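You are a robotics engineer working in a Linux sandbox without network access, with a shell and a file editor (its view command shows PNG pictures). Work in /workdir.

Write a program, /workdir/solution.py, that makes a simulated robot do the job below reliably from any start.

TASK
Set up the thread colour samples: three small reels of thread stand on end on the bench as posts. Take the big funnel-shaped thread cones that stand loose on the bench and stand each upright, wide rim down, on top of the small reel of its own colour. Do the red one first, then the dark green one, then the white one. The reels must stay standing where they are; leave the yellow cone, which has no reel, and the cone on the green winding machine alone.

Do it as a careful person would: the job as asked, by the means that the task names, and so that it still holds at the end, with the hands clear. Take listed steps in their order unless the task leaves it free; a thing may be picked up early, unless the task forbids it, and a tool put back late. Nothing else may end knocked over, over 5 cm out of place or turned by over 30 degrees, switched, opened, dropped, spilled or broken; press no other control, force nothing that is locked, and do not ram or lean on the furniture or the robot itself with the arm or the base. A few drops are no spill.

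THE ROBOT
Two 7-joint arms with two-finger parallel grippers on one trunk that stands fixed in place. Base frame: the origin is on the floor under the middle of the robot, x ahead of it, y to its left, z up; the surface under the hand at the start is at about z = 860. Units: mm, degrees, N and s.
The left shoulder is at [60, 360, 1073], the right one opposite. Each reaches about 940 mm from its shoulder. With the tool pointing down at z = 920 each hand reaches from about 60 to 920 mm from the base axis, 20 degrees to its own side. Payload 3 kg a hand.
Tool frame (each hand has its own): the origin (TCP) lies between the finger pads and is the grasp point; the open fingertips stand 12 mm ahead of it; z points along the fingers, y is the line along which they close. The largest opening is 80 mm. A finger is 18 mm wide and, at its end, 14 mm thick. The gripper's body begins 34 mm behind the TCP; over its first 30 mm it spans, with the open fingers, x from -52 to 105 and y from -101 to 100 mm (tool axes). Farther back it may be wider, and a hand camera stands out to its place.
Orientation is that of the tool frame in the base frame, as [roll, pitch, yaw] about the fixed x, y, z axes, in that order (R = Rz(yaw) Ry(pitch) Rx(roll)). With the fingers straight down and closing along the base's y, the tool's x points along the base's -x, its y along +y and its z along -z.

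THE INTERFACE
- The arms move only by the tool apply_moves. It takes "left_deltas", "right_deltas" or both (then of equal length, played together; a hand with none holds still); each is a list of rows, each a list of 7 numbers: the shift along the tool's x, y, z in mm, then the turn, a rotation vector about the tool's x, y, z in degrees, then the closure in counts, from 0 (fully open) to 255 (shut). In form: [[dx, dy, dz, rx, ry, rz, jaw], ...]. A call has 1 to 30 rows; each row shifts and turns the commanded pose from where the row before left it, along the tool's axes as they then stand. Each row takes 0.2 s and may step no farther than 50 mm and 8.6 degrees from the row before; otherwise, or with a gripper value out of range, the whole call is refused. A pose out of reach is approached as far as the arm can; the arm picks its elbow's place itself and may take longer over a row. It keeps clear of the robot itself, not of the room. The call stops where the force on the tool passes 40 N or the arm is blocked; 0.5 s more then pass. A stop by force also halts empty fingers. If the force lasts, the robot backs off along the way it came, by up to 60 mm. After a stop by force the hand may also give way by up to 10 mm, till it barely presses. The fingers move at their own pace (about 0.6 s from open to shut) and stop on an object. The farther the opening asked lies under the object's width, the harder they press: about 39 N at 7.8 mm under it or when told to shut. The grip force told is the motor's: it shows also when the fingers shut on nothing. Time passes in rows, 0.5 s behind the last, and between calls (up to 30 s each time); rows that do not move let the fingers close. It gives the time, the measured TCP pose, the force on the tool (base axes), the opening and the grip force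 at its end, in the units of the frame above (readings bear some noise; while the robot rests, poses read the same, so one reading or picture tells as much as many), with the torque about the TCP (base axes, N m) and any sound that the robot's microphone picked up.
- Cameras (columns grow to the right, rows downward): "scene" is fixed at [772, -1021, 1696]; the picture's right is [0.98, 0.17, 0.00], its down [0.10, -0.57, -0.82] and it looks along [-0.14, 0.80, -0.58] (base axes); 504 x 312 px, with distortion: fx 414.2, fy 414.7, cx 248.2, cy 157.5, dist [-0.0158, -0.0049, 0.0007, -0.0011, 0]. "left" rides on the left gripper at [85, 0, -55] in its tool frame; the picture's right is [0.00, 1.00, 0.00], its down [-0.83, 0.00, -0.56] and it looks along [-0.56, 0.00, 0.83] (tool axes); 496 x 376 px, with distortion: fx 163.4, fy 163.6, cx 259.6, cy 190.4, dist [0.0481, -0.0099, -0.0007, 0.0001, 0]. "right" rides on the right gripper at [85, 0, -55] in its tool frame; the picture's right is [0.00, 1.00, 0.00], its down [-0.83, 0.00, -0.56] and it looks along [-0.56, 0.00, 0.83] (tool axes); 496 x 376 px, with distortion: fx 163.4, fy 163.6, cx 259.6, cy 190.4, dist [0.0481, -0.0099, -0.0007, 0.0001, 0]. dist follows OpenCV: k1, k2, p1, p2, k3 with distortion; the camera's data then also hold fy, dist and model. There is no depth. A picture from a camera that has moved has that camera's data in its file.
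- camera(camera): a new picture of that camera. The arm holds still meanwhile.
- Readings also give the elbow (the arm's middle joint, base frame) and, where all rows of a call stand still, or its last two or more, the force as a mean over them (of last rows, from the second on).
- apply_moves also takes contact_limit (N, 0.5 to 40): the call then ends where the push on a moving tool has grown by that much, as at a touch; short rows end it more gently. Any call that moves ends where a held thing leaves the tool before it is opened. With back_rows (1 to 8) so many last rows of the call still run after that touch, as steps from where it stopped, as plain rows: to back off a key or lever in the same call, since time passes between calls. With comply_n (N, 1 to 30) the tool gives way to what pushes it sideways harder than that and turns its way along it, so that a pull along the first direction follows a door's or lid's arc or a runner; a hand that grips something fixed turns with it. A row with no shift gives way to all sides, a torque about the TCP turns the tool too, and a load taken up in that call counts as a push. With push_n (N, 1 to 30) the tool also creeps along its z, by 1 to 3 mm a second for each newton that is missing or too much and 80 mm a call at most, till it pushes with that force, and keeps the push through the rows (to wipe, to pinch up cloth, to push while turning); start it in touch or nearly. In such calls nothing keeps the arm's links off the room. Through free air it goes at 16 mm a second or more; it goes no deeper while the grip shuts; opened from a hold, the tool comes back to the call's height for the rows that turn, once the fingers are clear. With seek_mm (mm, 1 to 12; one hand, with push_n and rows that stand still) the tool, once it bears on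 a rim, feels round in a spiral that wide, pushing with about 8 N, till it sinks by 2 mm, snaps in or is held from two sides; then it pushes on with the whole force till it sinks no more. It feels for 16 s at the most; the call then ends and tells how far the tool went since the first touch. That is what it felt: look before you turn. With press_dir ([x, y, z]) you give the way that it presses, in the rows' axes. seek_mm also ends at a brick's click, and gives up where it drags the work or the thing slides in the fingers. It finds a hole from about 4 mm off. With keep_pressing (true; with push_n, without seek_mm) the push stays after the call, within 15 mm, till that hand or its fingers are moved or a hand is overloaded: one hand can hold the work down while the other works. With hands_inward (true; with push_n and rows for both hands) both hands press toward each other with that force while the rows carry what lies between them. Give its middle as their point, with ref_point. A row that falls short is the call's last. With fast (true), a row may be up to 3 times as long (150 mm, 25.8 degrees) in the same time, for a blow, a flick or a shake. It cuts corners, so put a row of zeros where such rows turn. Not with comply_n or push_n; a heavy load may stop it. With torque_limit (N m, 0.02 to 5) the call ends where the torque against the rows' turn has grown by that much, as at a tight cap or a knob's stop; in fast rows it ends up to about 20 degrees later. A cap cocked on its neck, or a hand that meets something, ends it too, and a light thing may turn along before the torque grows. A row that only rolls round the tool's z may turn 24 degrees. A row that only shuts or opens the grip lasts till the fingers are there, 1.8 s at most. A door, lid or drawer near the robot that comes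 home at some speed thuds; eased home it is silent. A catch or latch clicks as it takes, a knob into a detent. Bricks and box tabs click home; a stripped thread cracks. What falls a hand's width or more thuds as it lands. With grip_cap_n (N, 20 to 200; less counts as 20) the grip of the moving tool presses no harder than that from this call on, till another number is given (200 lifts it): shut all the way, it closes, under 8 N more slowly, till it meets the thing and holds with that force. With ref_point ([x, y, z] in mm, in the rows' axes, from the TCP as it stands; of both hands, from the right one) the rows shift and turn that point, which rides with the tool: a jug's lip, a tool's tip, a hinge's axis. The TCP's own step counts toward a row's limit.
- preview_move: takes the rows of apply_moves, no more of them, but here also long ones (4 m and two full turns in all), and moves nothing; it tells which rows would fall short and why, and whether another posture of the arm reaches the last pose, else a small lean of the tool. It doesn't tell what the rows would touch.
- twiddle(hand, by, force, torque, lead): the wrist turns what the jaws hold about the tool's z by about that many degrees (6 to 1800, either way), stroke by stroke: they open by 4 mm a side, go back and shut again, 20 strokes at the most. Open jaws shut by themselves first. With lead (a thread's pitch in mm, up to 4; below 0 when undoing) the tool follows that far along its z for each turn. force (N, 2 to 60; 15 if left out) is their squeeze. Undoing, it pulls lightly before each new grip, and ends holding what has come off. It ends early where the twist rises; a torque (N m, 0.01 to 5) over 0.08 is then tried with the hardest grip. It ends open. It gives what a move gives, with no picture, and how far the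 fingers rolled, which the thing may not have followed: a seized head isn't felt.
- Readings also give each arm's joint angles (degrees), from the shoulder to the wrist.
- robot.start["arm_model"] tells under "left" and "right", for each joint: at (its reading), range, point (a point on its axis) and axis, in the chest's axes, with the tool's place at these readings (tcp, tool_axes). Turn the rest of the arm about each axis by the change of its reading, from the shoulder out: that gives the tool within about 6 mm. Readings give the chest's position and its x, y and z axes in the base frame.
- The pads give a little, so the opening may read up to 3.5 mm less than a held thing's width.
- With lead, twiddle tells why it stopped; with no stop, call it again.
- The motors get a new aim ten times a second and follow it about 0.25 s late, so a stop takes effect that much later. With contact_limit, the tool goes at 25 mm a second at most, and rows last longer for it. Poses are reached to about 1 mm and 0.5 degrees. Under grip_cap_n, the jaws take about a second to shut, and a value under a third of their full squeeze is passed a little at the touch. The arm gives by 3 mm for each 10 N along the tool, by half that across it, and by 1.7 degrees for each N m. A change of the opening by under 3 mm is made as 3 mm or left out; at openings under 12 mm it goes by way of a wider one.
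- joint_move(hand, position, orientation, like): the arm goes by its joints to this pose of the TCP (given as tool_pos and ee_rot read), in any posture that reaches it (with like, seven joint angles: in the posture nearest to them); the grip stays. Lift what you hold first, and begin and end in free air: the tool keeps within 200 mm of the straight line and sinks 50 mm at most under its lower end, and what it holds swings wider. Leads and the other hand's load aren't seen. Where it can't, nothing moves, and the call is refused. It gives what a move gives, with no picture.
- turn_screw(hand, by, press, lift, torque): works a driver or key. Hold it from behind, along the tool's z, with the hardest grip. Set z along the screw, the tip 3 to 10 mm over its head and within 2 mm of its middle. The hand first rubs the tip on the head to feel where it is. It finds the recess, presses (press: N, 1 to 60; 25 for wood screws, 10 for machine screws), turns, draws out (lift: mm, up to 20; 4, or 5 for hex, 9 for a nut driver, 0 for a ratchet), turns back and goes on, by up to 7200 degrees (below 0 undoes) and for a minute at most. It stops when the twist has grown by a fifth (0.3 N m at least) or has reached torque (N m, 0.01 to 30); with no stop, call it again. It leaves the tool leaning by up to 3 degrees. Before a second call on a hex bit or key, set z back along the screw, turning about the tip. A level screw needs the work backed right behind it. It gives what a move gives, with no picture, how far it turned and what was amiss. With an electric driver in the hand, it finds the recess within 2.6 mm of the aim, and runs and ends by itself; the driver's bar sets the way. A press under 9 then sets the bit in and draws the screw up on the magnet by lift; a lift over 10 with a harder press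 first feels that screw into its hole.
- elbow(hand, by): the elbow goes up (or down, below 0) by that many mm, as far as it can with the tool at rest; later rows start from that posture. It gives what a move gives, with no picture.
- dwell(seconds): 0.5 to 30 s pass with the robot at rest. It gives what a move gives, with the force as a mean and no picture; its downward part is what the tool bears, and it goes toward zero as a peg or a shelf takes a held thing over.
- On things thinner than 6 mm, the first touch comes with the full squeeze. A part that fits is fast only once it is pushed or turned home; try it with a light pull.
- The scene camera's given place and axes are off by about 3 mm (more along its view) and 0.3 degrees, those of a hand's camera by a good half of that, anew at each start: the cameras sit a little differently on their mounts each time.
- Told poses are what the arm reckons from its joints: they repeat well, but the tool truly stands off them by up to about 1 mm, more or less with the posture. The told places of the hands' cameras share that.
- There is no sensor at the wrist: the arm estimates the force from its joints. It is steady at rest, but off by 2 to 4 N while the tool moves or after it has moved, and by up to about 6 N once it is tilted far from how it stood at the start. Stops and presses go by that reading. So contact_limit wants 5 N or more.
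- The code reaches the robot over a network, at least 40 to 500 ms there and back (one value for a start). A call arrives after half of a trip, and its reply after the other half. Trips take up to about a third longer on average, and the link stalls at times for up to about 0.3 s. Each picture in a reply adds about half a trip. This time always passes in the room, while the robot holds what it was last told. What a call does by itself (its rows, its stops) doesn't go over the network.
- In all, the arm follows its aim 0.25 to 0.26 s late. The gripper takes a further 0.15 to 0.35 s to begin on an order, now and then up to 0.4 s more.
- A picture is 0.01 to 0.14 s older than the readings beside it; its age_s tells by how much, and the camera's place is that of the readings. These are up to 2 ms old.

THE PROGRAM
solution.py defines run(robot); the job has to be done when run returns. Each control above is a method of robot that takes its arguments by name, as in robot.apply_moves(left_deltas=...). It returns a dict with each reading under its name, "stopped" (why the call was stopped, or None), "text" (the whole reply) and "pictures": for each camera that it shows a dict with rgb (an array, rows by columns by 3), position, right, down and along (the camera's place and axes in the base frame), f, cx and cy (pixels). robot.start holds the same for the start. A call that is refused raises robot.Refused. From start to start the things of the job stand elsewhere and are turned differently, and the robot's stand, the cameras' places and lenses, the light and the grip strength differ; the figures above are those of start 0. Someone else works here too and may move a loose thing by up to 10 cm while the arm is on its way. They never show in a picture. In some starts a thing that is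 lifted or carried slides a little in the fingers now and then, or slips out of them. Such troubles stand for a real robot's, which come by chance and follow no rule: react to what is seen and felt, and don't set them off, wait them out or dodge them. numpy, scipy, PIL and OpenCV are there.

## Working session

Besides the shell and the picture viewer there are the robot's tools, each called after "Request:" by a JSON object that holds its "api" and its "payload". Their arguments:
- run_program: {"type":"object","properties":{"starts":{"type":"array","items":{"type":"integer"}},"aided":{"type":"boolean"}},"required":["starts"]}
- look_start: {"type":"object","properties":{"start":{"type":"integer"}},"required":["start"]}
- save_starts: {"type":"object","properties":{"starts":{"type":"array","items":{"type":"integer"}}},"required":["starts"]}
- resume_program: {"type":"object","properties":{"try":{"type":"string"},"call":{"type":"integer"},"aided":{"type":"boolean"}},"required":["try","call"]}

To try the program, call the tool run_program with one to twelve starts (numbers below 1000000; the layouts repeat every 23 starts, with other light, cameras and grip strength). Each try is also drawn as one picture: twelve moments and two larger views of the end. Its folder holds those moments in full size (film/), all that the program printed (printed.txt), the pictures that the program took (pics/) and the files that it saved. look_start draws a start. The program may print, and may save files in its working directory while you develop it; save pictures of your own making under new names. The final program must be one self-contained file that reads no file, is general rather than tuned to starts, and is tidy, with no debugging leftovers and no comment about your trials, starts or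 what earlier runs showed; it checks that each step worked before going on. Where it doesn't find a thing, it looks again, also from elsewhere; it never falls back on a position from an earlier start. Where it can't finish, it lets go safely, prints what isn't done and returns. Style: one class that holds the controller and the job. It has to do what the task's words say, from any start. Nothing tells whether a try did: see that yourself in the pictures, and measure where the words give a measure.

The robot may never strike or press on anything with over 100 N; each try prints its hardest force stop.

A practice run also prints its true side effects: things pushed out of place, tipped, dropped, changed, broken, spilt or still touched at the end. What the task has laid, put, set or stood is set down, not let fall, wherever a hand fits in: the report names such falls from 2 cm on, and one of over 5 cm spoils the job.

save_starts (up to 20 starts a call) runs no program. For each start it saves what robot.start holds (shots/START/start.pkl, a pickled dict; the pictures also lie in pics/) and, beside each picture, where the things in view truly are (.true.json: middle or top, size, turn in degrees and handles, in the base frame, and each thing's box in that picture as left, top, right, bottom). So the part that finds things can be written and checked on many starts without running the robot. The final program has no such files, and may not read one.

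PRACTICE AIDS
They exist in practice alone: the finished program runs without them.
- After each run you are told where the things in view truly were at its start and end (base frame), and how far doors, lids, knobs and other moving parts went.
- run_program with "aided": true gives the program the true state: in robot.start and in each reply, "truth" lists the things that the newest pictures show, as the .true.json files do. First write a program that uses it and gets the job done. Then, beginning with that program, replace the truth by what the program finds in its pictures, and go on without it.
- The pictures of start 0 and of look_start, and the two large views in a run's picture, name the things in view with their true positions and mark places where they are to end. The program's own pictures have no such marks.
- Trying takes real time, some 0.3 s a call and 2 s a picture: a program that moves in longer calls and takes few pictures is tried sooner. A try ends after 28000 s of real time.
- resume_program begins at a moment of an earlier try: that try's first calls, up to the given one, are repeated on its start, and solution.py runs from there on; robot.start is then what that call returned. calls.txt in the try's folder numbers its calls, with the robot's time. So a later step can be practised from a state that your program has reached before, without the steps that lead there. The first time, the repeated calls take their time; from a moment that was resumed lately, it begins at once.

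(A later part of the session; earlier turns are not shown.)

```bash
cd /workdir && wc src/*.py && sed -n 1,330p src/p4_job.py
```

```text
   92   373  5191 src/dev.py
   42   123  2614 src/exp1.py
   63   449  3285 src/kin.py
   60   573  3132 src/p0_head.py
   73   270  2519 src/p1_geom.py
  148  1101  7926 src/p2_arm.py
  330  2191 17307 src/p3_see.py
  636  3639 32701 src/p4_job.py
 1444  8719 74675 total


# --------------------------------------------------------------------------------------- job

class ThreadSamples:
    """Keeps track of the things, drives the arms and does the job.

    A step that fails raises RuntimeError; the job then frees its hands, looks again and goes on.
    """

    KEYS = ([("cone", colour) for colour in ("red", "green", "yellow", "white")]
            + [("reel", colour) for colour in ORDER])

    def __init__(self, robot):
        self.robot = robot
        self.failures = (RuntimeError, robot.Refused)
        self.readings = robot.start
        self.arms = {hand: load_arm(robot.start, hand) for hand in SIDE}
        self.rays = {name: pixel_rays(picture) for name, picture in robot.start["pictures"].items()}
        self.random = np.random.default_rng(0)
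        self.jaws = dict.fromkeys(SIDE, OPEN)
        self.things = {}  # where each (kind, colour) was last seen at rest
        self.missing = set(self.KEYS)
        self.seated = set()  # colours whose cone was set down well on its reel
        self.hemmed = None  # the colour of a cone for which room is being made
        self.tries = dict.fromkeys(ORDER, 14)
        self.carrier = None  # the hand that holds a cone
        self.grasped = self.load = None  # that cone in the tool's axes, as taken and as last seen
        self.shunned = np.zeros((len(SIDE), len(GRASPS)))  # added costs of grasps that failed
        self.room = np.zeros(bench_cells().shape[:2], np.float32)  # the map of the bench

    # ------------------------------------------------------------------------------ readings

    def pose(self, hand):
        frame = Rotation.from_euler("xyz", self.readings[f"{hand}_ee_rot"], degrees=True)
        return np.array(self.readings[f"{hand}_tool_pos"]), frame.as_matrix()

    def angles(self, hand):
        return np.array([self.readings[f"{hand}_joint angles"]], float)

    def opening(self, hand):
        return self.readings[f"{hand}_gripper_width"]

    def balls(self, hand):
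        return robot_balls(self.arms[hand], self.angles(hand), hand_balls(self.opening(hand)))[0]

    def in_tool(self, hand, cone):
        """A cone in the tool's axes, with the opening at which it is held so."""
        place, frame = self.pose(hand)
        load = moved(cone, (cone.base - place) @ frame, cone.axis @ frame)
        load.opening = self.opening(hand)
        return load

    def slid(self, load):
        """How far the held cone has slid since then: the fingers close along its taper."""
        return grip_height(self.opening(self.carrier)) - grip_height(load.opening)

    def carried(self, load=None):
        """The held cone in the base frame."""
        load = load or self.load
        place, frame = self.pose(self.carrier)
        return moved(load, place + frame @ (load.base - self.slid(load) * load.axis), frame @ load.axis)

    def others(self, key):
        return [body for other, body in self.things.items() if other != key]

    @staticmethod
    def other_hand(hand):
        return "right" if hand == "left" else "left"

    # -------------------------------------------------------------------------------- moving

    def play(self, hand, rows, **limits):
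        """Run rows till they end or the arm is stopped; tell why it was."""
        for first in range(0, len(rows), 30):
            self.readings = self.robot.apply_moves(**{f"{hand}_deltas": rows[first:first + 30]}, **limits)
            stopped = self.readings["stopped"]
            if hand == self.carrier and (self.opening(hand) < 12 or "left the tool" in str(stopped)):
                self.missing.add(("cone", self.load.colour))
                self.carrier = None
                raise RuntimeError("the cone slipped out of the fingers")
            if stopped:
                return stopped
        return None

    def move(self, hand, places, frames, pace, **limits):
        """Pass through poses in straight legs, with a halt at each sharp bend."""
        (place, frame), rows, course = self.pose(hand), [], None
        for goal, goal_frame in zip(places, frames):
            shift, change = goal - place, turn_between(frame, goal_frame)
            count = int(np.ceil(max(length(shift) / pace, np.degrees(length(change)) / min(8, pace / 3))))
            if count and rows and unit(shift) @ course < 0.85:
                rows.append([0] * 6 + [self.jaws[hand]])
            for step in range(count):
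                axes = turn(change * step / count) @ frame
                rows.append((np.r_[shift @ axes, np.degrees(change @ axes)] / count).tolist() + [self.jaws[hand]])
            place, frame, course = goal, goal_frame, unit(shift) if count else course
        return self.play(hand, rows, **limits)

    def slide(self, hand, place, frame=None, pace=15, **limits):
        """One straight move; tell why it was stopped, if it was."""
        return self.move(hand, [place], [self.pose(hand)[1] if frame is None else frame], pace, **limits)

    def rise(self, hand, height=None):
        """Go straight up, by default till the open hand is clear of the cones."""
        place, frame = self.pose(hand)
        if self.slide(hand, place + (height or headroom(place, frame)) * UP, pace=12):
            raise RuntimeError("the hand was stopped on its way up")

    def set_jaws(self, hand, closure):
        self.jaws[hand] = closure
        self.play(hand, [[0] * 6 + [closure]])

    def travel(self, hand, place, frame):
        """Go to a pose by a path that clears everything.

        The hold on a cone is checked before the cone leaves the bench's level and before it comes
        over its goal; False if it slid.
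        """
        places, frames = self.route(hand, place, frame)
        load, checks = None, []
        if hand == self.carrier:
            load = self.in_tool(hand, self.carried())
            feet = places + frames @ load.base
            low, beside = feet[:, 2] < BENCH + CARRY + 10, length((feet - feet[-1])[:, :2]) > 55
            checks = sorted(np.flatnonzero(flags).max(initial=-1) + 1 for flags in (low, low | beside))
        for part in filter(len, np.split(np.arange(len(places)), checks)):
            stopped = self.move(hand, places[part], frames[part], pace=25 if load else 40)
            if stopped or length(self.pose(hand)[0] - places[part[-1]]) > 12:
                raise RuntimeError(f"the {hand} hand did not arrive: {stopped or 'out of reach'}")
            if load and self.slid(load) > 5:
                return False
        return True

    def station(self, hand, pose):
        """Go to a pose that is given for the left hand, and there undo any twist of the shoulder."""
        (x, y, z), heading, tilt = pose
        place, frame = np.array([x, SIDE[hand] * y, z], float), tool_frame(SIDE[hand] * heading, tilt)
        if length(self.pose(hand)[0] - place) > 15:
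            self.travel(hand, place, frame)
        easy = postures(self.arms[hand], place[None], frame[None])[0]
        if abs(self.angles(hand)[0, 2] - easy[2]) > 35:
            self.readings = self.robot.joint_move(hand=hand, position=place.tolist(), like=easy.tolist(),
                                                  orientation=self.readings[f"{hand}_ee_rot"])

    def stand_back(self, pose):
        """Take the empty hands to a station, first the one that is farther across."""
        for hand in sorted(SIDE, key=lambda hand: SIDE[hand] * self.pose(hand)[0][1]):
            try:
                if hand != self.carrier:
                    self.station(hand, pose)
            except self.failures as error:
                print(f"The hand stays where it is: {error}.")

    # ------------------------------------------------------------------------------ planning

    def route(self, hand, goal, goal_frame, count=160):
        """The poses at the bends of a path that is bred from random ones, the cheapest varied."""
        start, frame = self.pose(hand)
        rotvec = turn_between(frame, goal_frame)
        paths = self.random_paths(hand, goal, length(rotvec), count)
        for spread in (40, 20, 10, 60, 30, 60, 30, 0):
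            costs, clear = self.path_costs(hand, paths, unit(rotvec))
            order = np.lexsort((costs, ~clear))
            best = paths[order[0]]
            if clear.any() and (spread == 60 or hand != self.carrier and costs[order[0]] < 2000):
                break
            lowest = paths[..., 2].min()
            paths = np.tile(paths[order[:10]], (count // 10, 1, 1))
            centres, widths = self.random.uniform((0.5, 0.5), (6.5, 2.5), (count - 10, 2)).T[..., None]
            shifts = self.random.normal(0, spread, (count - 10, 1, 4)) * (self.random.random((count - 10, 1, 4)) < 0.6)
            paths[10:, 1:-1] += (np.abs(np.arange(1, 7) - centres) < widths)[..., None] * shifts
            paths[..., 2] = np.maximum(paths[..., 2], lowest)
        if not clear.any():
            raise RuntimeError(f"no clear path for the {hand} hand")
        bends = best[1:][length(np.diff(best, axis=0)) > 0.1]
        return bends[:, :3], turn(np.outer(bends[:, 3] / LEVER, unit(rotvec))) @ frame

    def random_paths(self, hand, goal, angle, count):
        """Paths to a level, across by two bends and to the goal, as rows of x, y, z and turn."""
        chance, (start, frame) = self.random, self.pose(hand)
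        ends = np.tile([start, goal], (count, 1, 1))
        if hand == self.carrier:
            low = BENCH + CARRY + (start - self.carried().base) @ self.carried().axis
            levels = low + chance.uniform(-200, 200, (count, 1)).clip(0)
        else:
            levels = np.maximum(chance.uniform(1000, 1220, (count, 1)), ends[..., 2])
        lifts = (levels - ends[..., 2])[..., None]
        asides = unit(chance.normal(0, 1, (count, 2, 3)) * [1, 1, 0]) * chance.uniform(65, 90, (count, 2, 1))
        corners = ends + asides * (lifts < -30)
        homeward = unit((self.arms[hand].points[0] - ends) * [1, 1, 0]) * (lifts > 30)
        tops = corners + lifts * (UP + chance.choice([0, 0, 0.5, 1], (count, 2, 1)) * homeward)
        bends = np.array([[0.7, 0.3], [0.3, 0.7]]) @ tops
        bends[..., :2] += chance.normal(0, 1, (count, 2, 2)) * chance.choice([0, 30, 60, 120], (count, 1, 1))
        angles = np.where((angle > 1.2) & (np.arange(count) % 3 == 0), angle - 2 * np.pi, angle)
        places = np.concatenate([ends[:, :1], corners[:, :1], tops[:, :1], bends,
                                 tops[:, 1:], corners[:, 1:], ends[:, 1:]], 1)
        return np.dstack([places, LEVER * np.outer(angles, [0, 0, 0, 0.3, 0.7, 1, 1, 1])])

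    def path_costs(self, hand, paths, axis, steps=36):
        """What each path costs in length, strain, crowding and risk, and whether it is clear."""
        arm, frame, tool = self.arms[hand], self.pose(hand)[1], hand_balls(self.opening(hand))
        things, idle = list(self.things.values()), self.balls(self.other_hand(hand))
        if hand == self.carrier:
            load = cone_balls(self.in_tool(hand, self.carried()))
            tool = np.vstack([load, tool])
            if ("reel", self.load.colour) in self.things:
                reel = self.things["reel", self.load.colour]
                things.append(moved(reel, reel.base + MOST_SLIDE * UP))
        idle = idle[idle[:, 3] > 18]
        angles = np.repeat(self.angles(hand), len(paths), axis=0)
        at_start = clearance(robot_balls(arm, angles[:1], tool), things, self.room, idle)[0]
        legs = np.diff(paths, axis=1)
        spans = length(legs) + 1e-6
        stride = spans.sum(axis=1) / steps
        tolls = []
        for step in range(1, steps + 1):
            shares = np.clip(1 + (step * stride[:, None] - spans.cumsum(axis=1)) / spans, 0, 1)
            poses = paths[:, 0] + (shares[..., None] * legs).sum(axis=1)
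            places, frames = poses[:, :3], turn(np.outer(poses[:, 3] / LEVER, axis)) @ frame
            angles = follow(arm, angles, places, frames, 3)
            balls = robot_balls(arm, angles, tool)
            least = np.minimum(at_start - 1 + 0.15 * step * stride, 1 + 0.15 * (steps - step) * stride).clip(max=6)
            tolls.append(1 + crowding(clearance(balls, things, self.room, idle), least)
                         + 0.3 * strain(arm, angles, places, frames)
                         + (self.drop_risk(balls[:, :len(load)]) if hand == self.carrier else 0))
        return np.minimum(tolls, 200).sum(axis=0) * stride, np.isfinite(tolls).all(axis=0)

    def drop_risk(self, load):
        """The harm of a fall from here: it may topple the cone, onto other things or off the bench."""
        height, centres = (load[..., 2] - load[..., 3]).min(axis=1) - BENCH, load[:, -2:-1, :2]
        room = room_at(self.room, centres)[:, 0]
        near = sum(ramp(length(centres[:, 0] - middle(body)[:2]), 140, 55) for body in self.things.values())
        fall = ramp(height, CARRY + 2, CARRY + 25) + height / 150
        return fall * (5 + 4 * near + 5 * ramp(room, 130, 40)) + 8 * ramp(room, 50, 20)

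    def pose_costs(self, hand, places, frames, key):
        """How crowded and awkward it is to open the hand in each pose and to rise from it."""
        arm = self.arms[hand]
        angles = postures(arm, places, frames)
        free = clearance(robot_balls(arm, angles, hand_balls(80)), self.others(key), self.room)
        above = places + np.outer(headroom(places, frames), UP)
        return crowding(free) + np.maximum(strain(arm, angles, places, frames),
                                           strain(arm, follow(arm, angles, above, frames, 5), above, frames))

    def swings(self, hand, cone):
        """Headings that a hand may take round a cone's axis, with what they cost."""
        if upright(cone):
            return heading_of(cone.base - self.arms[hand].points[0]) + HEADINGS, (HEADINGS / 90) ** 2
        return heading_of(cone.axis) + HEADINGS[:5], (HEADINGS[:5] / 8) ** 2

    def grasp_costs(self, cone, count):
        """For each hand and each of the first grasps, the least cost on this cone and its heading."""
        costs, headings = np.full((2, *self.shunned.shape), np.inf)
        for side, hand in enumerate(SIDE):
            swings, tolls = self.swings(hand, cone)
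            places, frames = grasp_pose(cone, GRASPS[:count, None], swings)
            table = self.pose_costs(hand, places.reshape(-1, 3), frames.reshape(-1, 3, 3),
                                    ("cone", cone.colour)).reshape(count, -1) + tolls
            costs[side, :count] = table.min(axis=1) + ((GRASPS[:count, 0] - 20) / 35) ** 2
            headings[side, :count] = swings[table.argmin(axis=1)]
        return costs, headings

    def seat(self, colour):
        """The cone as it is to stand: on its reel, a little away from a very close neighbour."""
        foot = self.things["reel", colour].base + REEL_HEIGHT * UP
        for body in self.things.values():
            if body.colour != colour and body.base[2] > BENCH + 45:
                away = (foot - body.base) * [1, 1, 0]
                foot = foot + unit(away) * np.clip(79 - length(away), 0, 3)
        return thing("cone", colour, foot)

    def free_spots(self, cone, count):
        """Places on the bare bench, among the things but clear of them, the handiest first."""
        spots = bench_cells()[self.room > 55]
        spots = spots[((spots[:, :2] >= WORK_AREA[0]) & (spots[:, :2] <= WORK_AREA[1])).all(axis=1)]
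        feet = np.column_stack([spots + 20 * UP, np.full(len(spots), 33)])
        room = np.min([gaps(feet, body) - ELBOW_ROOM * (cone.colour != body.colour == self.hemmed)
                       for body in self.others(("cone", cone.colour))], axis=0)
        worth = np.where(room > 25, 2 * np.minimum(room, 90) - length(spots - middle(cone)), -np.inf)
        chosen = []
        while len(chosen) < count and np.isfinite(worth).any():
            chosen.append(spots[worth.argmax()])
            worth[length(spots - chosen[-1]) < 45] = -np.inf
        return chosen

    def plan(self, cone, due):
        """A hand, a grasp and its heading, and any stop on the bench; None if no grasp is clear.

        A cone that is due goes to its seat, by way of a stop if it needs a new grasp. Any other
        only goes to a stop.
        """
        count = PLAIN_GRASPS if upright(cone) else len(GRASPS)
        picks, headings = self.grasp_costs(cone, count)
        picks += self.shunned
        known = self.grasp_costs(self.seat(cone.colour), count)[0] if due else np.zeros(picks.shape)
        onward, stops = known + (0 if due else np.inf), np.full(picks.shape, None)
        spots = self.free_spots(cone, 20)
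        standing = [moved(cone, spot) for spot in spots]
        lying = [moved(cone, *resting(spot, heading_of(cone.axis) + veer, LYING))
                 for spot in spots[:8] for veer in (0, -50, 50)]
        for options, bearable in ((standing, 10), ([] if upright(cone) else lying, 30)):
            if (picks + onward).min() < bearable or np.isinf(picks.min()):
                break
            for stop in options:
                there, _ = self.grasp_costs(stop, count)
                by_way = there + (there + known).min() + 5 + length(stop.base - cone.base) / 200
                stops[by_way < onward] = stop
                onward = np.minimum(onward, by_way)
            known = onward
        if np.isinf((picks + onward).min()):
            return None
        best = np.unravel_index((picks + onward).argmin(), picks.shape)
        return Record(cone=cone, hand=list(SIDE)[best[0]], index=best, heading=headings[best], stop=stops[best])

    def choose_step(self, colour):
        """The plan for a cone or, where it lacks room, one that takes another cone out of its way."""
        cone = self.things["cone", colour]
        step = self.plan(cone, due=colour == self.left_over()[0])
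        if step:
            return step
        self.hemmed = colour

        def distance(other):
            places = [cone] if self.is_done(other) else [cone, self.seat(colour)]
            return min(gaps(cone_balls(place), self.things["cone", other]).min() for place in places)

        for other in sorted((other for other in ORDER if other != colour and ("cone", other) in self.things),
                            key=distance):
            step = distance(other) < ELBOW_ROOM and self.plan(self.things["cone", other], due=False)
```

```bash
cd /workdir && sed -n 330,640p src/p4_job.py; cat src/dev.py; cat ed.py; cat mcr.sh
```

```text
            step = distance(other) < ELBOW_ROOM and self.plan(self.things["cone", other], due=False)
            if step:
                return step
        raise RuntimeError(f"no clear grasp takes the {colour} cone where it belongs")

    def release_pose(self, goal):
        """The best tool pose in which the held cone rests as `goal` does; None if there is none."""
        hand, cone = self.carrier, self.carried()
        load, frame = self.in_tool(hand, cone), self.pose(hand)[1]
        righted = tipping(cone.axis, UP) @ frame
        rolled = np.sign(load.axis[0]) if abs(load.axis[0]) > 0.5 else -1
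        heading = heading_of(np.cross(righted[:, 1], UP) * -rolled)
        swings, costs = self.swings(hand, goal)
        frames = tipping(UP, goal.axis) @ turn(np.outer(np.radians(swings - heading), UP)) @ righted
        places = goal.base - frames @ load.base
        costs = costs + self.pose_costs(hand, places, frames, ("cone", cone.colour))
        costs += length(turn_between(frame, frames))
        best = costs.argmin()
        return (places[best], frames[best]) if np.isfinite(costs[best]) else None

    # ------------------------------------------------------------------------------- looking

    def take_views(self, cameras):
        balls = np.vstack([self.balls(hand) for hand in SIDE])
        balls[:, 3] += np.where(balls[:, 3] > 30, 8, 1)
        views = []
        for name in cameras:
            picture = self.robot.camera(camera=name)["pictures"][name]
            views.append(make_view(picture, self.rays[name], balls, name not in SIDE))
        return [view for view in views if view]

    def update(self, cameras):
        """Bring all things up to date from new pictures."""
        views = self.take_views(cameras)
        if not views:
            return
        if self.carrier:
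            self.find_load(views)
        for key in sorted(self.KEYS, key=lambda key: key in self.missing):
            if not (self.carrier and key == ("cone", self.load.colour)):
                self.find(key, views)
        if not self.room.any():
            self.room = map_bench(views, self.things.values())

    def look(self, *cameras):
        """Look, with all cameras if a thing seems gone; False if one is seen in a new place."""
        things, missing = dict(self.things), set(self.missing)
        self.update(cameras)
        if self.missing - missing and cameras != CAMERAS:
            self.update(CAMERAS)
        return all(key in things and length(body.base - things[key].base) < 10
                   for key, body in self.things.items())

    def find(self, key, views):
        """Check one thing against the views, and search for it unless it is plainly in its place."""
        kind, colour = key
        others = [body for other, body in self.things.items() if other != key and other not in self.missing]
        others += [self.carried()] if self.carrier else []
        view_masks = [masks(view, colour, others) for view in views]
        doubtful = False
        if key in self.things:
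            seen = refit(self.things[key], views, view_masks)
            if seen.support < 0.5:
                if key not in self.missing:
                    return
            elif seen.rating > 0.75:
                self.things[key] = fuse(self.things[key], seen)
                self.missing.discard(key)
                return
            elif seen.rating < 0.42:
                self.missing.add(key)
            else:
                doubtful = key not in self.missing
        best = search(kind, colour, views, view_masks, STANDING)
        if kind == "cone" and ("reel", colour) in self.things:
            best = better(best, refit(self.seat(colour), views, view_masks))
        if kind == "cone" and merit(best) < 0.85:
            best = better(best, search(kind, colour, views, view_masks, LYING))
        if kind == "cone" and merit(best) < 0.8 and len(views) > 1:
            fits = [search(kind, colour, views, view_masks, rest, 4) for rest in PROPPED]
            best = better(best, max(fits, key=merit), 0.1)
        if best and best.rating > (0.87 if doubtful else 0.76) and best.support > 0.9:
            self.things[key] = best
            self.missing.discard(key)

    def find_load(self, views):
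        """Measure how the cone sits between the fingers; one that was taken lying may have swung."""
        cone = self.carried(self.grasped)
        place, frame = self.pose(self.carrier)
        closing, still, play = frame[:, 1], np.zeros(3), self.grasped.play
        across = np.cross(closing, cone.axis)
        freedoms = [np.r_[(1 + 15 * play) * across, still], np.r_[0.5 * closing, still],
                    np.r_[2 * cone.axis, still], np.r_[still, play * closing], np.r_[still, 0.01 * across]]
        view_masks = [masks(view, cone.colour, self.others(("cone", cone.colour))) for view in views]
        best = fit(cone, views, view_masks, freedoms, place)
        if best.rating < 0.85 and play > 0.1:
            for rotation in turn(np.outer(np.radians([-60, -45, -32, -20, -10, 10, 20, 32, 45, 60]), closing)):
                seed = moved(cone, place + rotation @ (cone.base - place), rotation @ cone.axis)
                best = better(best, fit(seed, views, view_masks, freedoms, place), 0.05)
        if best.rating > 0.6 and best.support > 0.1:
            self.load = self.in_tool(self.carrier, best)

    def survey(self, colours, lookouts=(None, *LOOKOUTS)):
        """Look from one place after another, till the things of these colours are all found."""
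        def wanted():
            return sorted(f"{colour} {kind}" for kind, colour in self.missing if colour in colours)

        for lookout in lookouts:
            if not wanted():
                return
            if lookout:
                self.stand_back(lookout)
            self.look(*CAMERAS)
        if wanted():
            raise RuntimeError("cannot find the " + " and the ".join(wanted()))

    # -------------------------------------------------------------------------------- the job

    def off_seat(self, colour):
        """How far the cone is seen to stand from the middle of its reel's top."""
        if ("cone", colour) in self.missing or not {("cone", colour), ("reel", colour)} <= set(self.things):
            return np.inf
        return length(self.things["cone", colour].base - self.things["reel", colour].base - REEL_HEIGHT * UP)

    def is_done(self, colour):
        return colour in self.seated and self.off_seat(colour) < 13

    def reach_for(self, step):
        """Bring the open fingers round the cone; False if it is gone or anything has moved."""
        hand, key = step.hand, ("cone", step.cone.colour)

        def grip():
            cone = self.things[key]
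            veer = 0 if upright(cone) else heading_of(cone.axis) - heading_of(step.cone.axis)
            return grasp_pose(cone, GRASPS[step.index[1]], step.heading + veer)

        self.station(self.other_hand(hand), PARK)
        place, frame = grip()
        self.travel(hand, place + headroom(place, frame) * UP, frame)
        if not self.look(hand) or key in self.missing:
            return False
        place, frame = grip()
        stopped = (self.slide(hand, place + 45 * UP, frame)
                   or self.slide(hand, place, frame, pace=5, contact_limit=8))
        if stopped or not self.look(hand) or key in self.missing:
            self.rise(hand)
            self.look(*CAMERAS)
            return False
        if length(self.pose(hand)[0] - grip()[0]) > 2:
            self.slide(hand, *grip())
        return True

    def pick_up(self, step):
        """Shut the fingers on the cone and lift it."""
        hand, colour = step.hand, step.cone.colour
        self.seated -= set(ORDER[ORDER.index(colour):])
        self.set_jaws(hand, SHUT)
        if abs(grip_height(self.opening(hand)) - GRASPS[step.index[1], 1]) > 21:
            raise RuntimeError("the fingers did not close on the cone as expected")
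        cone = self.things.pop(("cone", colour))
        load = self.in_tool(hand, cone)
        load.base[1], load.axis = 0, unit(load.axis * [1, 0, 1])
        load.play = 0.02 if upright(cone) else 0.2
        self.carrier, self.grasped, self.load = hand, load, load
        self.rise(hand, CARRY if upright(cone) else 2 * CARRY)
        if not upright(cone):
            self.look(hand, "scene")

    def touch_down(self, hand, depth):
        """Lower the hand till it is stopped twice at one height; False if it sinks by `depth`."""
        floor, last = self.pose(hand)[0] - depth * UP, np.inf
        for _ in range(6):
            if not self.slide(hand, floor, pace=1.5, contact_limit=5):
                break
            height = self.pose(hand)[0][2]
            if last - height < 1.5:
                return True
            last = height
        return False

    def let_go(self):
        """Open the fingers round the cone where it rests, rise clear of it and look at it."""
        hand, cone = self.carrier, self.carried()
        if upright(cone):
            level = BENCH + REEL_HEIGHT * (cone.base[2] > BENCH + REEL_HEIGHT / 2)
            cone = moved(cone, [*cone.base[:2], level])
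        else:
            cone = moved(cone, *resting(middle(cone), heading_of(cone.axis), LYING))
        self.things["cone", cone.colour] = cone
        self.carrier = None
        self.set_jaws(hand, OPEN)
        self.rise(hand)
        self.look(hand)

    def lower(self):
        """Set the held cone down just where it is."""
        self.touch_down(self.carrier, self.carried().base[2] - BENCH + 15)
        self.let_go()

    def set_down(self, stop=None):
        """Stand the held cone on its reel, or make it rest on the bench as `stop` does."""
        hand, colour, hover = self.carrier, self.load.colour, CARRY if stop else HOVER

        def goal():
            return stop or self.seat(colour)

        def in_line(offset, angle):
            cone = self.carried()
            return ((stop or ("reel", colour) not in self.missing) and length((cone.base - goal().base)[:2]) < offset
                    and cone.axis @ goal().axis > np.cos(np.radians(angle)))

        for _ in range(5):
            cone = self.carried()
            if self.slid(self.grasped) > MOST_SLIDE and upright(cone) and cone.base[2] < BENCH + 30:
                self.lower()
                raise RuntimeError("the cone slid too far in the fingers")
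            self.survey([] if stop else [colour])
            pose = self.release_pose(goal())
            if pose is None:
                raise RuntimeError("the cone cannot be set down there with this grasp")
            if not (self.travel(hand, pose[0] + hover * UP, pose[1])
                    and self.look(hand, "scene") and in_line(12, 8)):
                continue
            cone, (place, frame) = self.carried(), self.pose(hand)
            righting = tipping(cone.axis, goal().axis)
            self.slide(hand, goal().base + 10 * UP + righting @ (place - cone.base), righting @ frame, pace=6)
            if self.touch_down(hand, 24) and self.look(hand) and in_line(7, 7):
                if abs(self.carried().base[2] - goal().base[2]) < 12:
                    self.let_go()
                    if self.off_seat(colour) < 8:
                        self.seated.add(colour)
                    return
            self.rise(hand, max(5, goal().base[2] + hover - self.carried().base[2]))
            self.look(hand)
        raise RuntimeError("the cone did not come to rest in its place")

    def put_back(self):
        """Put the held cone on a free spot of the bench, standing if the grasp allows."""
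        cone = self.carried()
        spots = self.free_spots(cone, 20)
        stops = [moved(cone, spot) for spot in spots]
        stops += [moved(cone, *resting(spot, heading, LYING)) for spot in spots[:8] for heading in range(0, 360, 60)]
        stop = next(filter(self.release_pose, stops), None)
        if stop:
            self.set_down(stop)

    def free_hands(self):
        """After a failed step: put a held cone down, open the hands and lift them."""
        for way in (self.put_back, self.lower):
            try:
                if self.carrier:
                    way()
            except self.failures as error:
                print(f"While putting the cone down: {error}.")
        for hand in SIDE:
            if self.jaws[hand] != OPEN:
                self.set_jaws(hand, OPEN)
            place = self.pose(hand)[0]
            if place[2] < 1080:
                self.slide(hand, np.r_[place[:2], 1090], pace=12)

    def work_on(self, colour):
        """Take a cone one stage nearer to its seat; after a failure, free the hands and look."""
        self.tries[colour] -= 1
        try:
            self.survey([colour])
            if self.is_done(colour):
                return
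            step = self.choose_step(colour)
            self.shunned[step.index] += 4
            if self.reach_for(step):
                self.pick_up(step)
                self.set_down(step.stop)
                self.shunned[:] = 0
                self.hemmed = None if step.cone.colour == self.hemmed else self.hemmed
        except self.failures as error:
            print(f"The {colour} cone: {error}.")
            self.tries[colour] -= 3 * any(other == colour for _, other in self.missing)
            self.free_hands()
            self.look(*CAMERAS)

    def left_over(self):
        return [colour for colour in ORDER if not self.is_done(colour)]

    def next_colour(self):
        """The colour to work on now; None if all is done or no try is left."""
        queue = [self.hemmed, *self.left_over()[:1]]
        return next((colour for colour in queue if colour and self.tries[colour] > 0), None)

    def run(self):
        try:
            self.survey((*ORDER, "yellow"), LOOKOUTS)
        except RuntimeError as error:
            print(f"At the outset: {error}.")
        while self.next_colour():
            self.work_on(self.next_colour())
            if not self.next_colour():
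                self.stand_back(LOOKOUTS[0])
                self.look(*CAMERAS)
        if self.left_over():
            print("Not done: " + ", ".join(f"the {colour} cone" for colour in self.left_over()) + ".")
        else:
            print("All three cones stand on their reels.")


def run(robot):
    ThreadSamples(robot).run()


# ---- development harness
import pickle, time, traceback, builtins
from itertools import combinations
np.set_printoptions(precision=1, suppress=True, linewidth=220)
RATED={}; TRACE=[]
def T(*a): TRACE.append(' '.join(str(x) for x in a))
def print(*a): T('>>>',*a); builtins.print(*a)
_refit=refit
def refit(body,views,view_masks):
    b=_refit(body,views,view_masks); k=body.kind,body.colour
    if k not in RATED: RATED[k]=f"{b.rating:.2f}/{b.support:.1f}"
    return b
_fit=fit
FITS=[]
def fit(*a):
    b=_fit(*a); FITS.append(b); return b
def label(truth,last):
    tr=[t for t in truth if t['name'] in('thread cone','reel of thread')]
    names=[t['name'][0] for t in tr]; cur={}
    if names[:6]==['t','r']*3:
        for i,c in enumerate(ORDER): cur['cone',c]=tr[2*i]; cur['reel',c]=tr[2*i+1]
        if len(tr)>6: cur['cone','yellow']=tr[6]
    elif last:
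        keys=[(k,c) for c in ORDER for k in('cone','reel')]+[('cone','yellow')]; best=None
        for sub in combinations(keys,len(tr)):
            if all(k[0][0]==('c' if n=='t' else 'r') for k,n in zip(sub,names)):
                cost=sum(min(300,np.linalg.norm(np.subtract(t['centre'],last[k]['centre']))) if k in last else 150 for k,t in zip(sub,tr))
                if best is None or cost<best[0]: best=cost,sub
        if best: cur=dict(zip(best[1],tr))
    return cur
class Dev(ThreadSamples):
    def __init__(self, robot):
        super().__init__(robot); self.log=[]; self.truth=None; self.t0=time.process_time(); self.last={}
        self.pics=[]; job=self
        class R:
            Refused=robot.Refused; start=robot.start
            def apply_moves(s,**k): return robot.apply_moves(**k)
            def joint_move(s,**k):
                T('JOINT_MOVE',k); r=robot.joint_move(**k); T('   ->',r[k['hand']+'_joint angles'],r['stopped']); return r
            def camera(s,camera):
                r=robot.camera(camera=camera); job.pics.append((camera,r['pictures'][camera])); job.truth=r.get('truth')
                if job.truth: job.last.update(label(job.truth,job.last))
                return r
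        self.robot=R()
    def play(self, hand, rows, **limits):
        try: return super().play(hand, rows, **limits)
        finally:
            r=self.readings
            T(f"  {r['clock']:6.1f} {hand[0]} rows {len(rows):2d} {r[hand+'_tool_pos']} {r[hand+'_ee_rot']} q{np.round(r[hand+'_joint angles']).astype(int).tolist()} w{r[hand+'_gripper_width']} F{r[hand+'_force']} {(r['stopped'] or '')[:75]}")
            if r['stopped'] and not limits: builtins.print('STOP',r['clock'],r['stopped'][:80])
    def choose_step(self, colour):
        t=time.process_time(); r=super().choose_step(colour); cone=r.cone
        s=f"P {self.readings['clock']:.0f}s {cone.colour[0]} {'' if upright(cone) else 'LYING '}{r.hand[0]} {GRASPS[r.index[1]][:1 if r.index[1]<PLAIN_GRASPS else 4].astype(int)}"+('' if r.stop is None else f" via {r.stop.base[:2].round()} {'up' if upright(r.stop) else 'lying'}")
        T('PLAN',s,r.heading,time.process_time()-t)
        if r.stop or not upright(cone): builtins.print(s)
        return r
    def update(self,cameras):
        self.pics=[]; t=time.process_time()
        V=lambda b: b and vars(b).copy()
        before=dict(things={k:V(v) for k,v in self.things.items()},missing=set(self.missing),carrier=self.carrier,load=V(self.load),grasped=V(self.grasped),readings={k:v for k,v in self.readings.items() if k not in('pictures','arm_model')})
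        old=dict(self.things); RATED.clear(); oldload=self.load; FITS.clear()
        super().update(cameras)
        self.log.append(dict(before,pics=self.pics,truth=self.truth))
        out=[]
        for k in self.KEYS:
            held=self.carrier and k==('cone',self.load.colour)
            b=self.carried() if held else self.things.get(k)
            if b is None: continue
            s=f"{k[0][0]}{k[1][0]}"
            if not held and b is old.get(k):
                if k in RATED and not RATED[k].endswith('/0.0'): out.append(f"{s}~{RATED[k]}")
                continue
            if k in self.last:
                tr=self.last[k]; e=middle(b)-tr['centre']
                s+=f"({e[0]:.0f},{e[1]:.0f},{e[2]:.0f})"
                if held or tr['tilt']: s+=f"t{np.degrees(np.arccos(min(1,b.axis[2]))):.0f}/{tr['tilt']}"
            else:
                s+=f"[{b.base[0]:.0f},{b.base[1]:.0f},{b.base[2]:.0f}]"
                if held or not upright(b): s+=f"t{np.degrees(np.arccos(min(1,b.axis[2]))):.0f}"
            s+=f" HELD{'' if self.load is not oldload else '(kept)'} {FITS[0].rating:.2f}/{FITS[0].support:.1f}" if held and FITS else f" {RATED.get(k,'')}"
            out.append(s)
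        T(f"LOOK{len(self.log)-1} {'/'.join(c[0] for c in cameras)} {time.process_time()-t:.1f}s",' '.join(out),'MISSING '+str(sorted(self.missing)) if self.missing else '')
JOB=Dev
def run(robot):
    job=JOB(robot)
    try: job.run()
    except Exception: print(traceback.format_exc())
    print('cpu',round(time.process_time()-job.t0,1),'clock',job.readings['clock'])
    open('trace.txt','w').write('\n'.join(TRACE)+'\n')
    pickle.dump(dict(start={k:v for k,v in robot.start.items()},log=job.log),open('log.pkl','wb'))
def sub(f,a,b,n=1):
    s=open(f).read(); assert s.count(a)>=1,(f,a); assert n!=1 or s.count(a)==1,(f,a,s.count(a)); open(f,'w').write(s.replace(a,b))
def between(f,a,b,new):
    s=open(f).read(); i=s.index(a); j=s.index(b,i); open(f,'w').write(s[:i]+new+s[j:])
H,G,A,S,J=['src/'+n for n in('p0_head.py','p1_geom.py','p2_arm.py','p3_see.py','p4_job.py')]
#!/bin/bash
# run seeds on two cores
export OMP_NUM_THREADS=1 OPENBLAS_NUM_THREADS=1
cd /workdir; echo "$@" | tr ' ' '\n' | xargs -P2 -n3 python3 mc.py > r1.txt 2>&1
echo OK $(grep -c " OK " r1.txt) of $(wc -l < r1.txt)
```

```bash
cd /workdir && cat sim.py; cat mc.py; ls runs | tail; ls
```

```text
"""kinematic fake robot: truth instead of vision"""
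import pickle, json, sys, time, traceback, copy
import numpy as np
from core import *
import core, warnings; warnings.simplefilter("ignore")
np.set_printoptions(precision=1, suppress=True, linewidth=220)
YELLOW={}
def layout(n):
    start=pickle.load(open(f'shots/{n}/start.pkl','rb'))
    tr=json.load(open(f'shots/{n}/pics/000_scene.true.json'))
    tr=tr['things'] if isinstance(tr,dict) and 'things' in tr else tr
    tr=[t for t in tr if t['name'] in('thread cone','reel of thread')]
    keys=[(k,c) for c in ORDER for k in('cone','reel')]+[('cone','yellow')]
    things={k:thing(*k,[*t['centre'][:2],BENCH]) for k,t in zip(keys,tr)}
    if ('cone','yellow') not in things: things['cone','yellow']=thing('cone','yellow',{0:[1088,2],1:[961,-31],2:[1012,12],3:[855,50],4:[961,36]}.get(n,[1060,20])+[BENCH])
    tr=json.load(open(f'shots/{n}/pics/000_scene.true.json')); tr=tr['things'] if isinstance(tr,dict) else tr
    c=[np.array(t['centre'][:2])+[0,770*(t['name'][0]=='b')] for t in tr if 'screen' in t['name']] or [np.array([800 if n==7 else 750,{3:370,7:420,10:320}.get(n,370)])]
    start['screens']=[c[0],c[0]-[0,770]]
    return start,things
class Sim:
    class Refused(Exception): pass
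    def __init__(s,start,things,verbose=False):
        s.start=start; s.things=things; s.arms={h:load_arm(start,h) for h in SIDE}
        s.q={h:np.array([start[f'{h}_joint angles']],float) for h in SIDE}
        s.w=dict.fromkeys(SIDE,80.); s.held=None; s.clock=0; s.minfree=(999,None); s.notes=[]; s.verbose=verbose; s.jm=0
        s.screens=start['screens']; s.edge=s.screens[0][0]-260; s.high=0; s.swing=0; s.colour=None; s.slip=None; s.jaw=dict.fromkeys(SIDE,0)
    def pose(s,h):
        p,f,_,_=forward(s.arms[h],s.q[h]); return p[0],f[0]
    def read(s,stopped=None):
        r=dict(stopped=stopped,clock=s.clock)
        for h in SIDE:
            p,f=s.pose(h); r[f'{h}_tool_pos']=p.tolist(); r[f'{h}_ee_rot']=Rotation.from_matrix(f).as_euler('xyz',degrees=True).tolist()
            r[f'{h}_joint angles']=s.q[h][0].tolist(); r[f'{h}_gripper_width']=s.w[h]
        return r
    def joint_move(s,hand,position,orientation,like):
        s.q[hand]=np.array([like]); s.clock+=3; s.jm+=1; return s.read()
    def lowest(s,c):
        sin=np.sqrt(max(0,1-c.axis[2]**2))
        return min(c.base[2]+h*c.axis[2]-r*sin for h,r in((0,33),(114,17)))
    def apply_moves(s,left_deltas=None,right_deltas=None,contact_limit=None,grip_cap_n=None):
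        h='left' if left_deltas else 'right'; rows=left_deltas or right_deltas; arm=s.arms[h]
        assert 1<=len(rows)<=30
        p,f=s.pose(h); s.clock+=0.7
        for row in rows:
            row=np.array(row,float); s.clock+=0.2
            assert length(row[:3])<=50 and length(row[3:6])<=8.6,row
            p=p+f@row[:3]; f=f@turn(np.radians(row[3:6]))
            old=s.q[h]
            s.q[h]=np.clip(follow(arm,s.q[h],p[None],f[None],5),arm.low,arm.high)
            pp,ff=s.pose(h)
            if length(pp-p)>5: s.notes.append(f'short {length(pp-p):.0f} q{s.q[h][0].round()}')
            was,s.jaw[h]=s.jaw[h],row[6]
            if row[6]>250 and was<250:
                s.clock+=1; s.w[h]=0
                for k,c in s.things.items():
                    hh=(pp-c.base)@c.axis
                    if k[0]=='cone' and length(pp-c.base-hh*c.axis)<10 and 0<hh<114:
                        s.w[h]=69.5-0.285*hh; s.held=(h,k,(c.base-pp)@ff,c.axis@ff); s.pending=0 if upright(c) else s.swing
            if row[6]<250 and row[6]!=was:
                s.w[h]=80*(1-row[6]/255); s.clock+=1
                if s.held and s.held[0]==h:
                    c=s.things[s.held[1]]; s.held=None
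                    if upright(c): c.axis=UP.copy(); c.base[2]=BENCH+60*(c.base[2]>890)
                    else: c.base,c.axis=resting(middle(c),heading_of(c.axis),LYING)
            tool=hand_balls(s.w[h]); skip=None
            if s.held and s.held[0]==h:
                _,k,b,a=s.held; skip=k
                c=thing(*k,pp+ff@b,ff@a); reel=s.things.get(('reel',k[1]))
                floor=BENCH+60*(length((c.base-reel.base)[:2])<40 and c.axis[2]>0.95)
                if s.lowest(c)<floor-0.5 and s.lowest(c)<s.lowest(s.things[k])-0.05:
                    s.q[h]=old
                    if not contact_limit: s.notes.append('BUMP')
                    return s.read('contact')
                while s.pending and s.lowest(c)>BENCH+3:
                    R=turn([0,np.radians(1),0]); R=R if (ff@R@b)[2]<(ff@b)[2] else R.T
                    b,a=R@b,R@a; s.held=(h,k,b,a); s.pending-=1; c=thing(*k,pp+ff@b,ff@a)
                if s.slip and s.slip(s,k,c):
                    s.held=None; s.w[h]=0; s.slip=None
                    return s.read('the held thing left the tool')
                if s.lowest(c)>BENCH+30 and length((c.base-reel.base)[:2])>5: s.high+=0.2
                s.things[k]=c
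                for kk,o in s.things.items():
                    if kk!=k and kk!=('reel',k[1]):
                        g=gaps(cone_balls(c),o).min()
                        if g<s.minfree[0]: s.minfree=g,('load',kk,round(s.clock))
            balls=robot_balls(arm,s.q[h],tool)[0]
            for kk,o in s.things.items():
                if kk==skip: continue
                g=99 if kk[0]=='cone' and length((middle(o)-pp)[:2])<45 and kk[1]==s.colour else gaps(balls,o).min()
                if g<s.minfree[0]: s.minfree=g,('arm',kk,round(s.clock),int(gaps(balls,o).argmin()))
            g=(balls[:,2]-balls[:,3]-BENCH).min()
            if g<s.minfree[0]: s.minfree=g,('bench',round(s.clock))
            o='left' if h=='right' else 'right'; ob=robot_balls(s.arms[o],s.q[o],hand_balls(s.w[o]))[0]
            g=(cdist(balls[:,:3],ob[:,:3])-balls[:,3:]-ob[:,3]).min()
            if g<s.minfree[0]: s.minfree=g,('self',round(s.clock))
        if s.verbose: r=s.read(); print(f"  {s.clock:6.1f} {h[0]} rows {len(rows)} {np.array(r[h+'_tool_pos'])} {np.array(r[h+'_ee_rot'])} q{s.q[h][0].round().astype(int).tolist()} w{s.w[h]:.0f}")
        return s.read()
class Blind(ThreadSamples):
    def __init__(s,robot):
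        super().__init__(robot); s.plans=[]
        c=bench_cells(); x,y=c[...,0],c[...,1]; taken=x<robot.edge
        for cx,cy in robot.screens: taken|=(abs(x-cx)<=160)&(abs(y-cy)<=125)
        taken|=(abs(x-cx-300)<55)&(abs(y-cy-100)<80)
        s.room=np.maximum(0,CELL*(cv2.distanceTransform(1-taken.astype(np.uint8),cv2.DIST_L2,5)-1))
    def update(s,cameras):
        s.robot.clock+=0.35*len(cameras)
        for k,b in s.robot.things.items():
            if s.carrier and k==('cone',s.load.colour): s.load=s.in_tool(s.carrier,b)
            else: s.things[k]=moved(b,b.base,b.axis); s.missing.discard(k)
    def choose_step(s,colour):
        t=time.time(); r=super().choose_step(colour); g=GRASPS[r.index[1]]; cone=r.cone; s.robot.colour=cone.colour
        s.plans.append(f"{cone.colour[0]}{'' if upright(cone) else 'L'}:{r.hand[0]}{g[0]:.0f}"+(f"/{g[1]:.0f}/{g[3]:.0f}" if r.index[1]>=PLAIN_GRASPS else '')+('' if r.stop is None else '>v'+('' if upright(r.stop) else 'L')))
        if s.robot.verbose: print('PLAN',s.plans[-1],r.heading,r.stop and r.stop.base,time.time()-t)
        return r
def trial(n,verbose=False,prep=None):
    start,things=layout(n); sim=Sim(start,things,verbose); job=Blind(sim); msgs=[]
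    if prep: prep(sim,job)
    core.print=(lambda *a:(msgs.append(a[0]),verbose and print(*a)))
    t=time.time()
    try: job.run()
    except Exception: msgs.append(traceback.format_exc())
    ok=all(length(things['cone',c].base-things['reel',c].base-60*UP)<6 for c in ORDER)
    return ok,f"{n} {'OK' if ok else 'FAIL'} clock {sim.clock:.0f} cpu {time.time()-t:.0f} jm{sim.jm} high {sim.high:.1f} free {sim.minfree[0]:.0f}{sim.minfree[1]} {' '.join(job.plans)} {sorted(set(m for m in msgs if not m.startswith('All')))} {sim.notes[:3]}"
if __name__=='__main__':
    v='-v' in sys.argv
    for n in [int(a) for a in sys.argv[1:] if a!='-v'] or range(23): print(trial(n,v)[1],flush=True)
from sim import *
def surf(c):
    a=np.arange(16)*np.pi/8; R=tipping(UP,c.axis)
    p=np.array([[r*np.cos(t),r*np.sin(t),h] for h,r in((0,33),(25,29),(50,26),(75,23),(97,20.5),(114,11)) for t in a])
    return np.column_stack([c.base+p@R.T,np.zeros(len(p))])
def gap(c,th,k):
    out=99
    for kk,o in th.items():
        if kk==k: continue
        P=surf(c)
        if o.base[2]>BENCH+45: P=P[P[:,2]>BENCH+58]
        if len(P): out=min(out,gaps(P,o).min())
    return out
def make(seed):
    rng=np.random.default_rng(seed); n=seed%23; info={}
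    def prep(sim,job):
        col=ORDER[rng.integers(3)]; sim.swing=rng.choice([0,8,15,25]); trig=rng.uniform(45,65)
        def slip(s,k,c):
            if k[1]!=col or s.lowest(c)<BENCH+trig: return False
            for _ in range(200):
                h=rng.uniform(0,360); d=np.array([np.cos(np.radians(h)),np.sin(np.radians(h)),0])
                f=thing(*k,*resting(c.base+d*(57+rng.uniform(20,60)),h,LYING))
                ok=lambda f: gap(f,s.things,k)>0 and (room_at(job.room,surf(f)[None])>0).all()
                if ok(f): break
            apex=f.base+240*f.axis; a=rng.normal(0,15)
            for _ in range(int(abs(a)*2)):
                R=turn(np.radians(0.5*np.sign(a))*UP); g=thing(*k,apex+R@(f.base-apex),R@f.axis)
                if not ok(g): break
                f=g
            s.things[k]=f; s.minfree=(999,None)
            info.update(p=middle(f).round(),h=round(heading_of(f.axis)),sw=s.swing,gap=round(gap(f,s.things,k)),things=copy.deepcopy(s.things),colour=col)
            return True
        sim.slip=slip
    return n,prep,info
if __name__=='__main__':
    v='-v' in sys.argv
    for seed in [int(a) for a in sys.argv[1:] if a!='-v']:
        n,prep,info=make(seed); ok,s=trial(n,v,prep)
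        pickle.dump(info,open(f'mc/{seed}.pkl','wb'))
        print(f"s{seed}",info['p'][:2],'h',info['h'],'sw',info['sw'],'gap',info['gap'],s.replace('The ','').replace(' cone','').replace('the slipped out of the fingers.','slip'),flush=True)
010_start48
010_start49
010_start50
010_start51
010_start52
010_start53
010_start54
010_start55
010_start56
010_start57
__pycache__
an0.py
an1.py
an2.py
an3.py
an4.py
an5.py
an6.py
bare.py
cal.py
core.py
ed.py
ev0.py
ev1.py
ev2.py
fe0.py
kin0.py
mc
mc.py
mcr.sh
mk.sh
mkset.py
mont.py
pics
r1.txt
r2.txt
reg.py
res.pkl
rp.py
runs
set1.pkl
sh2.py
shots
sim.py
solution.py
src
start0
t1.py
t2.py
top.py
v
```

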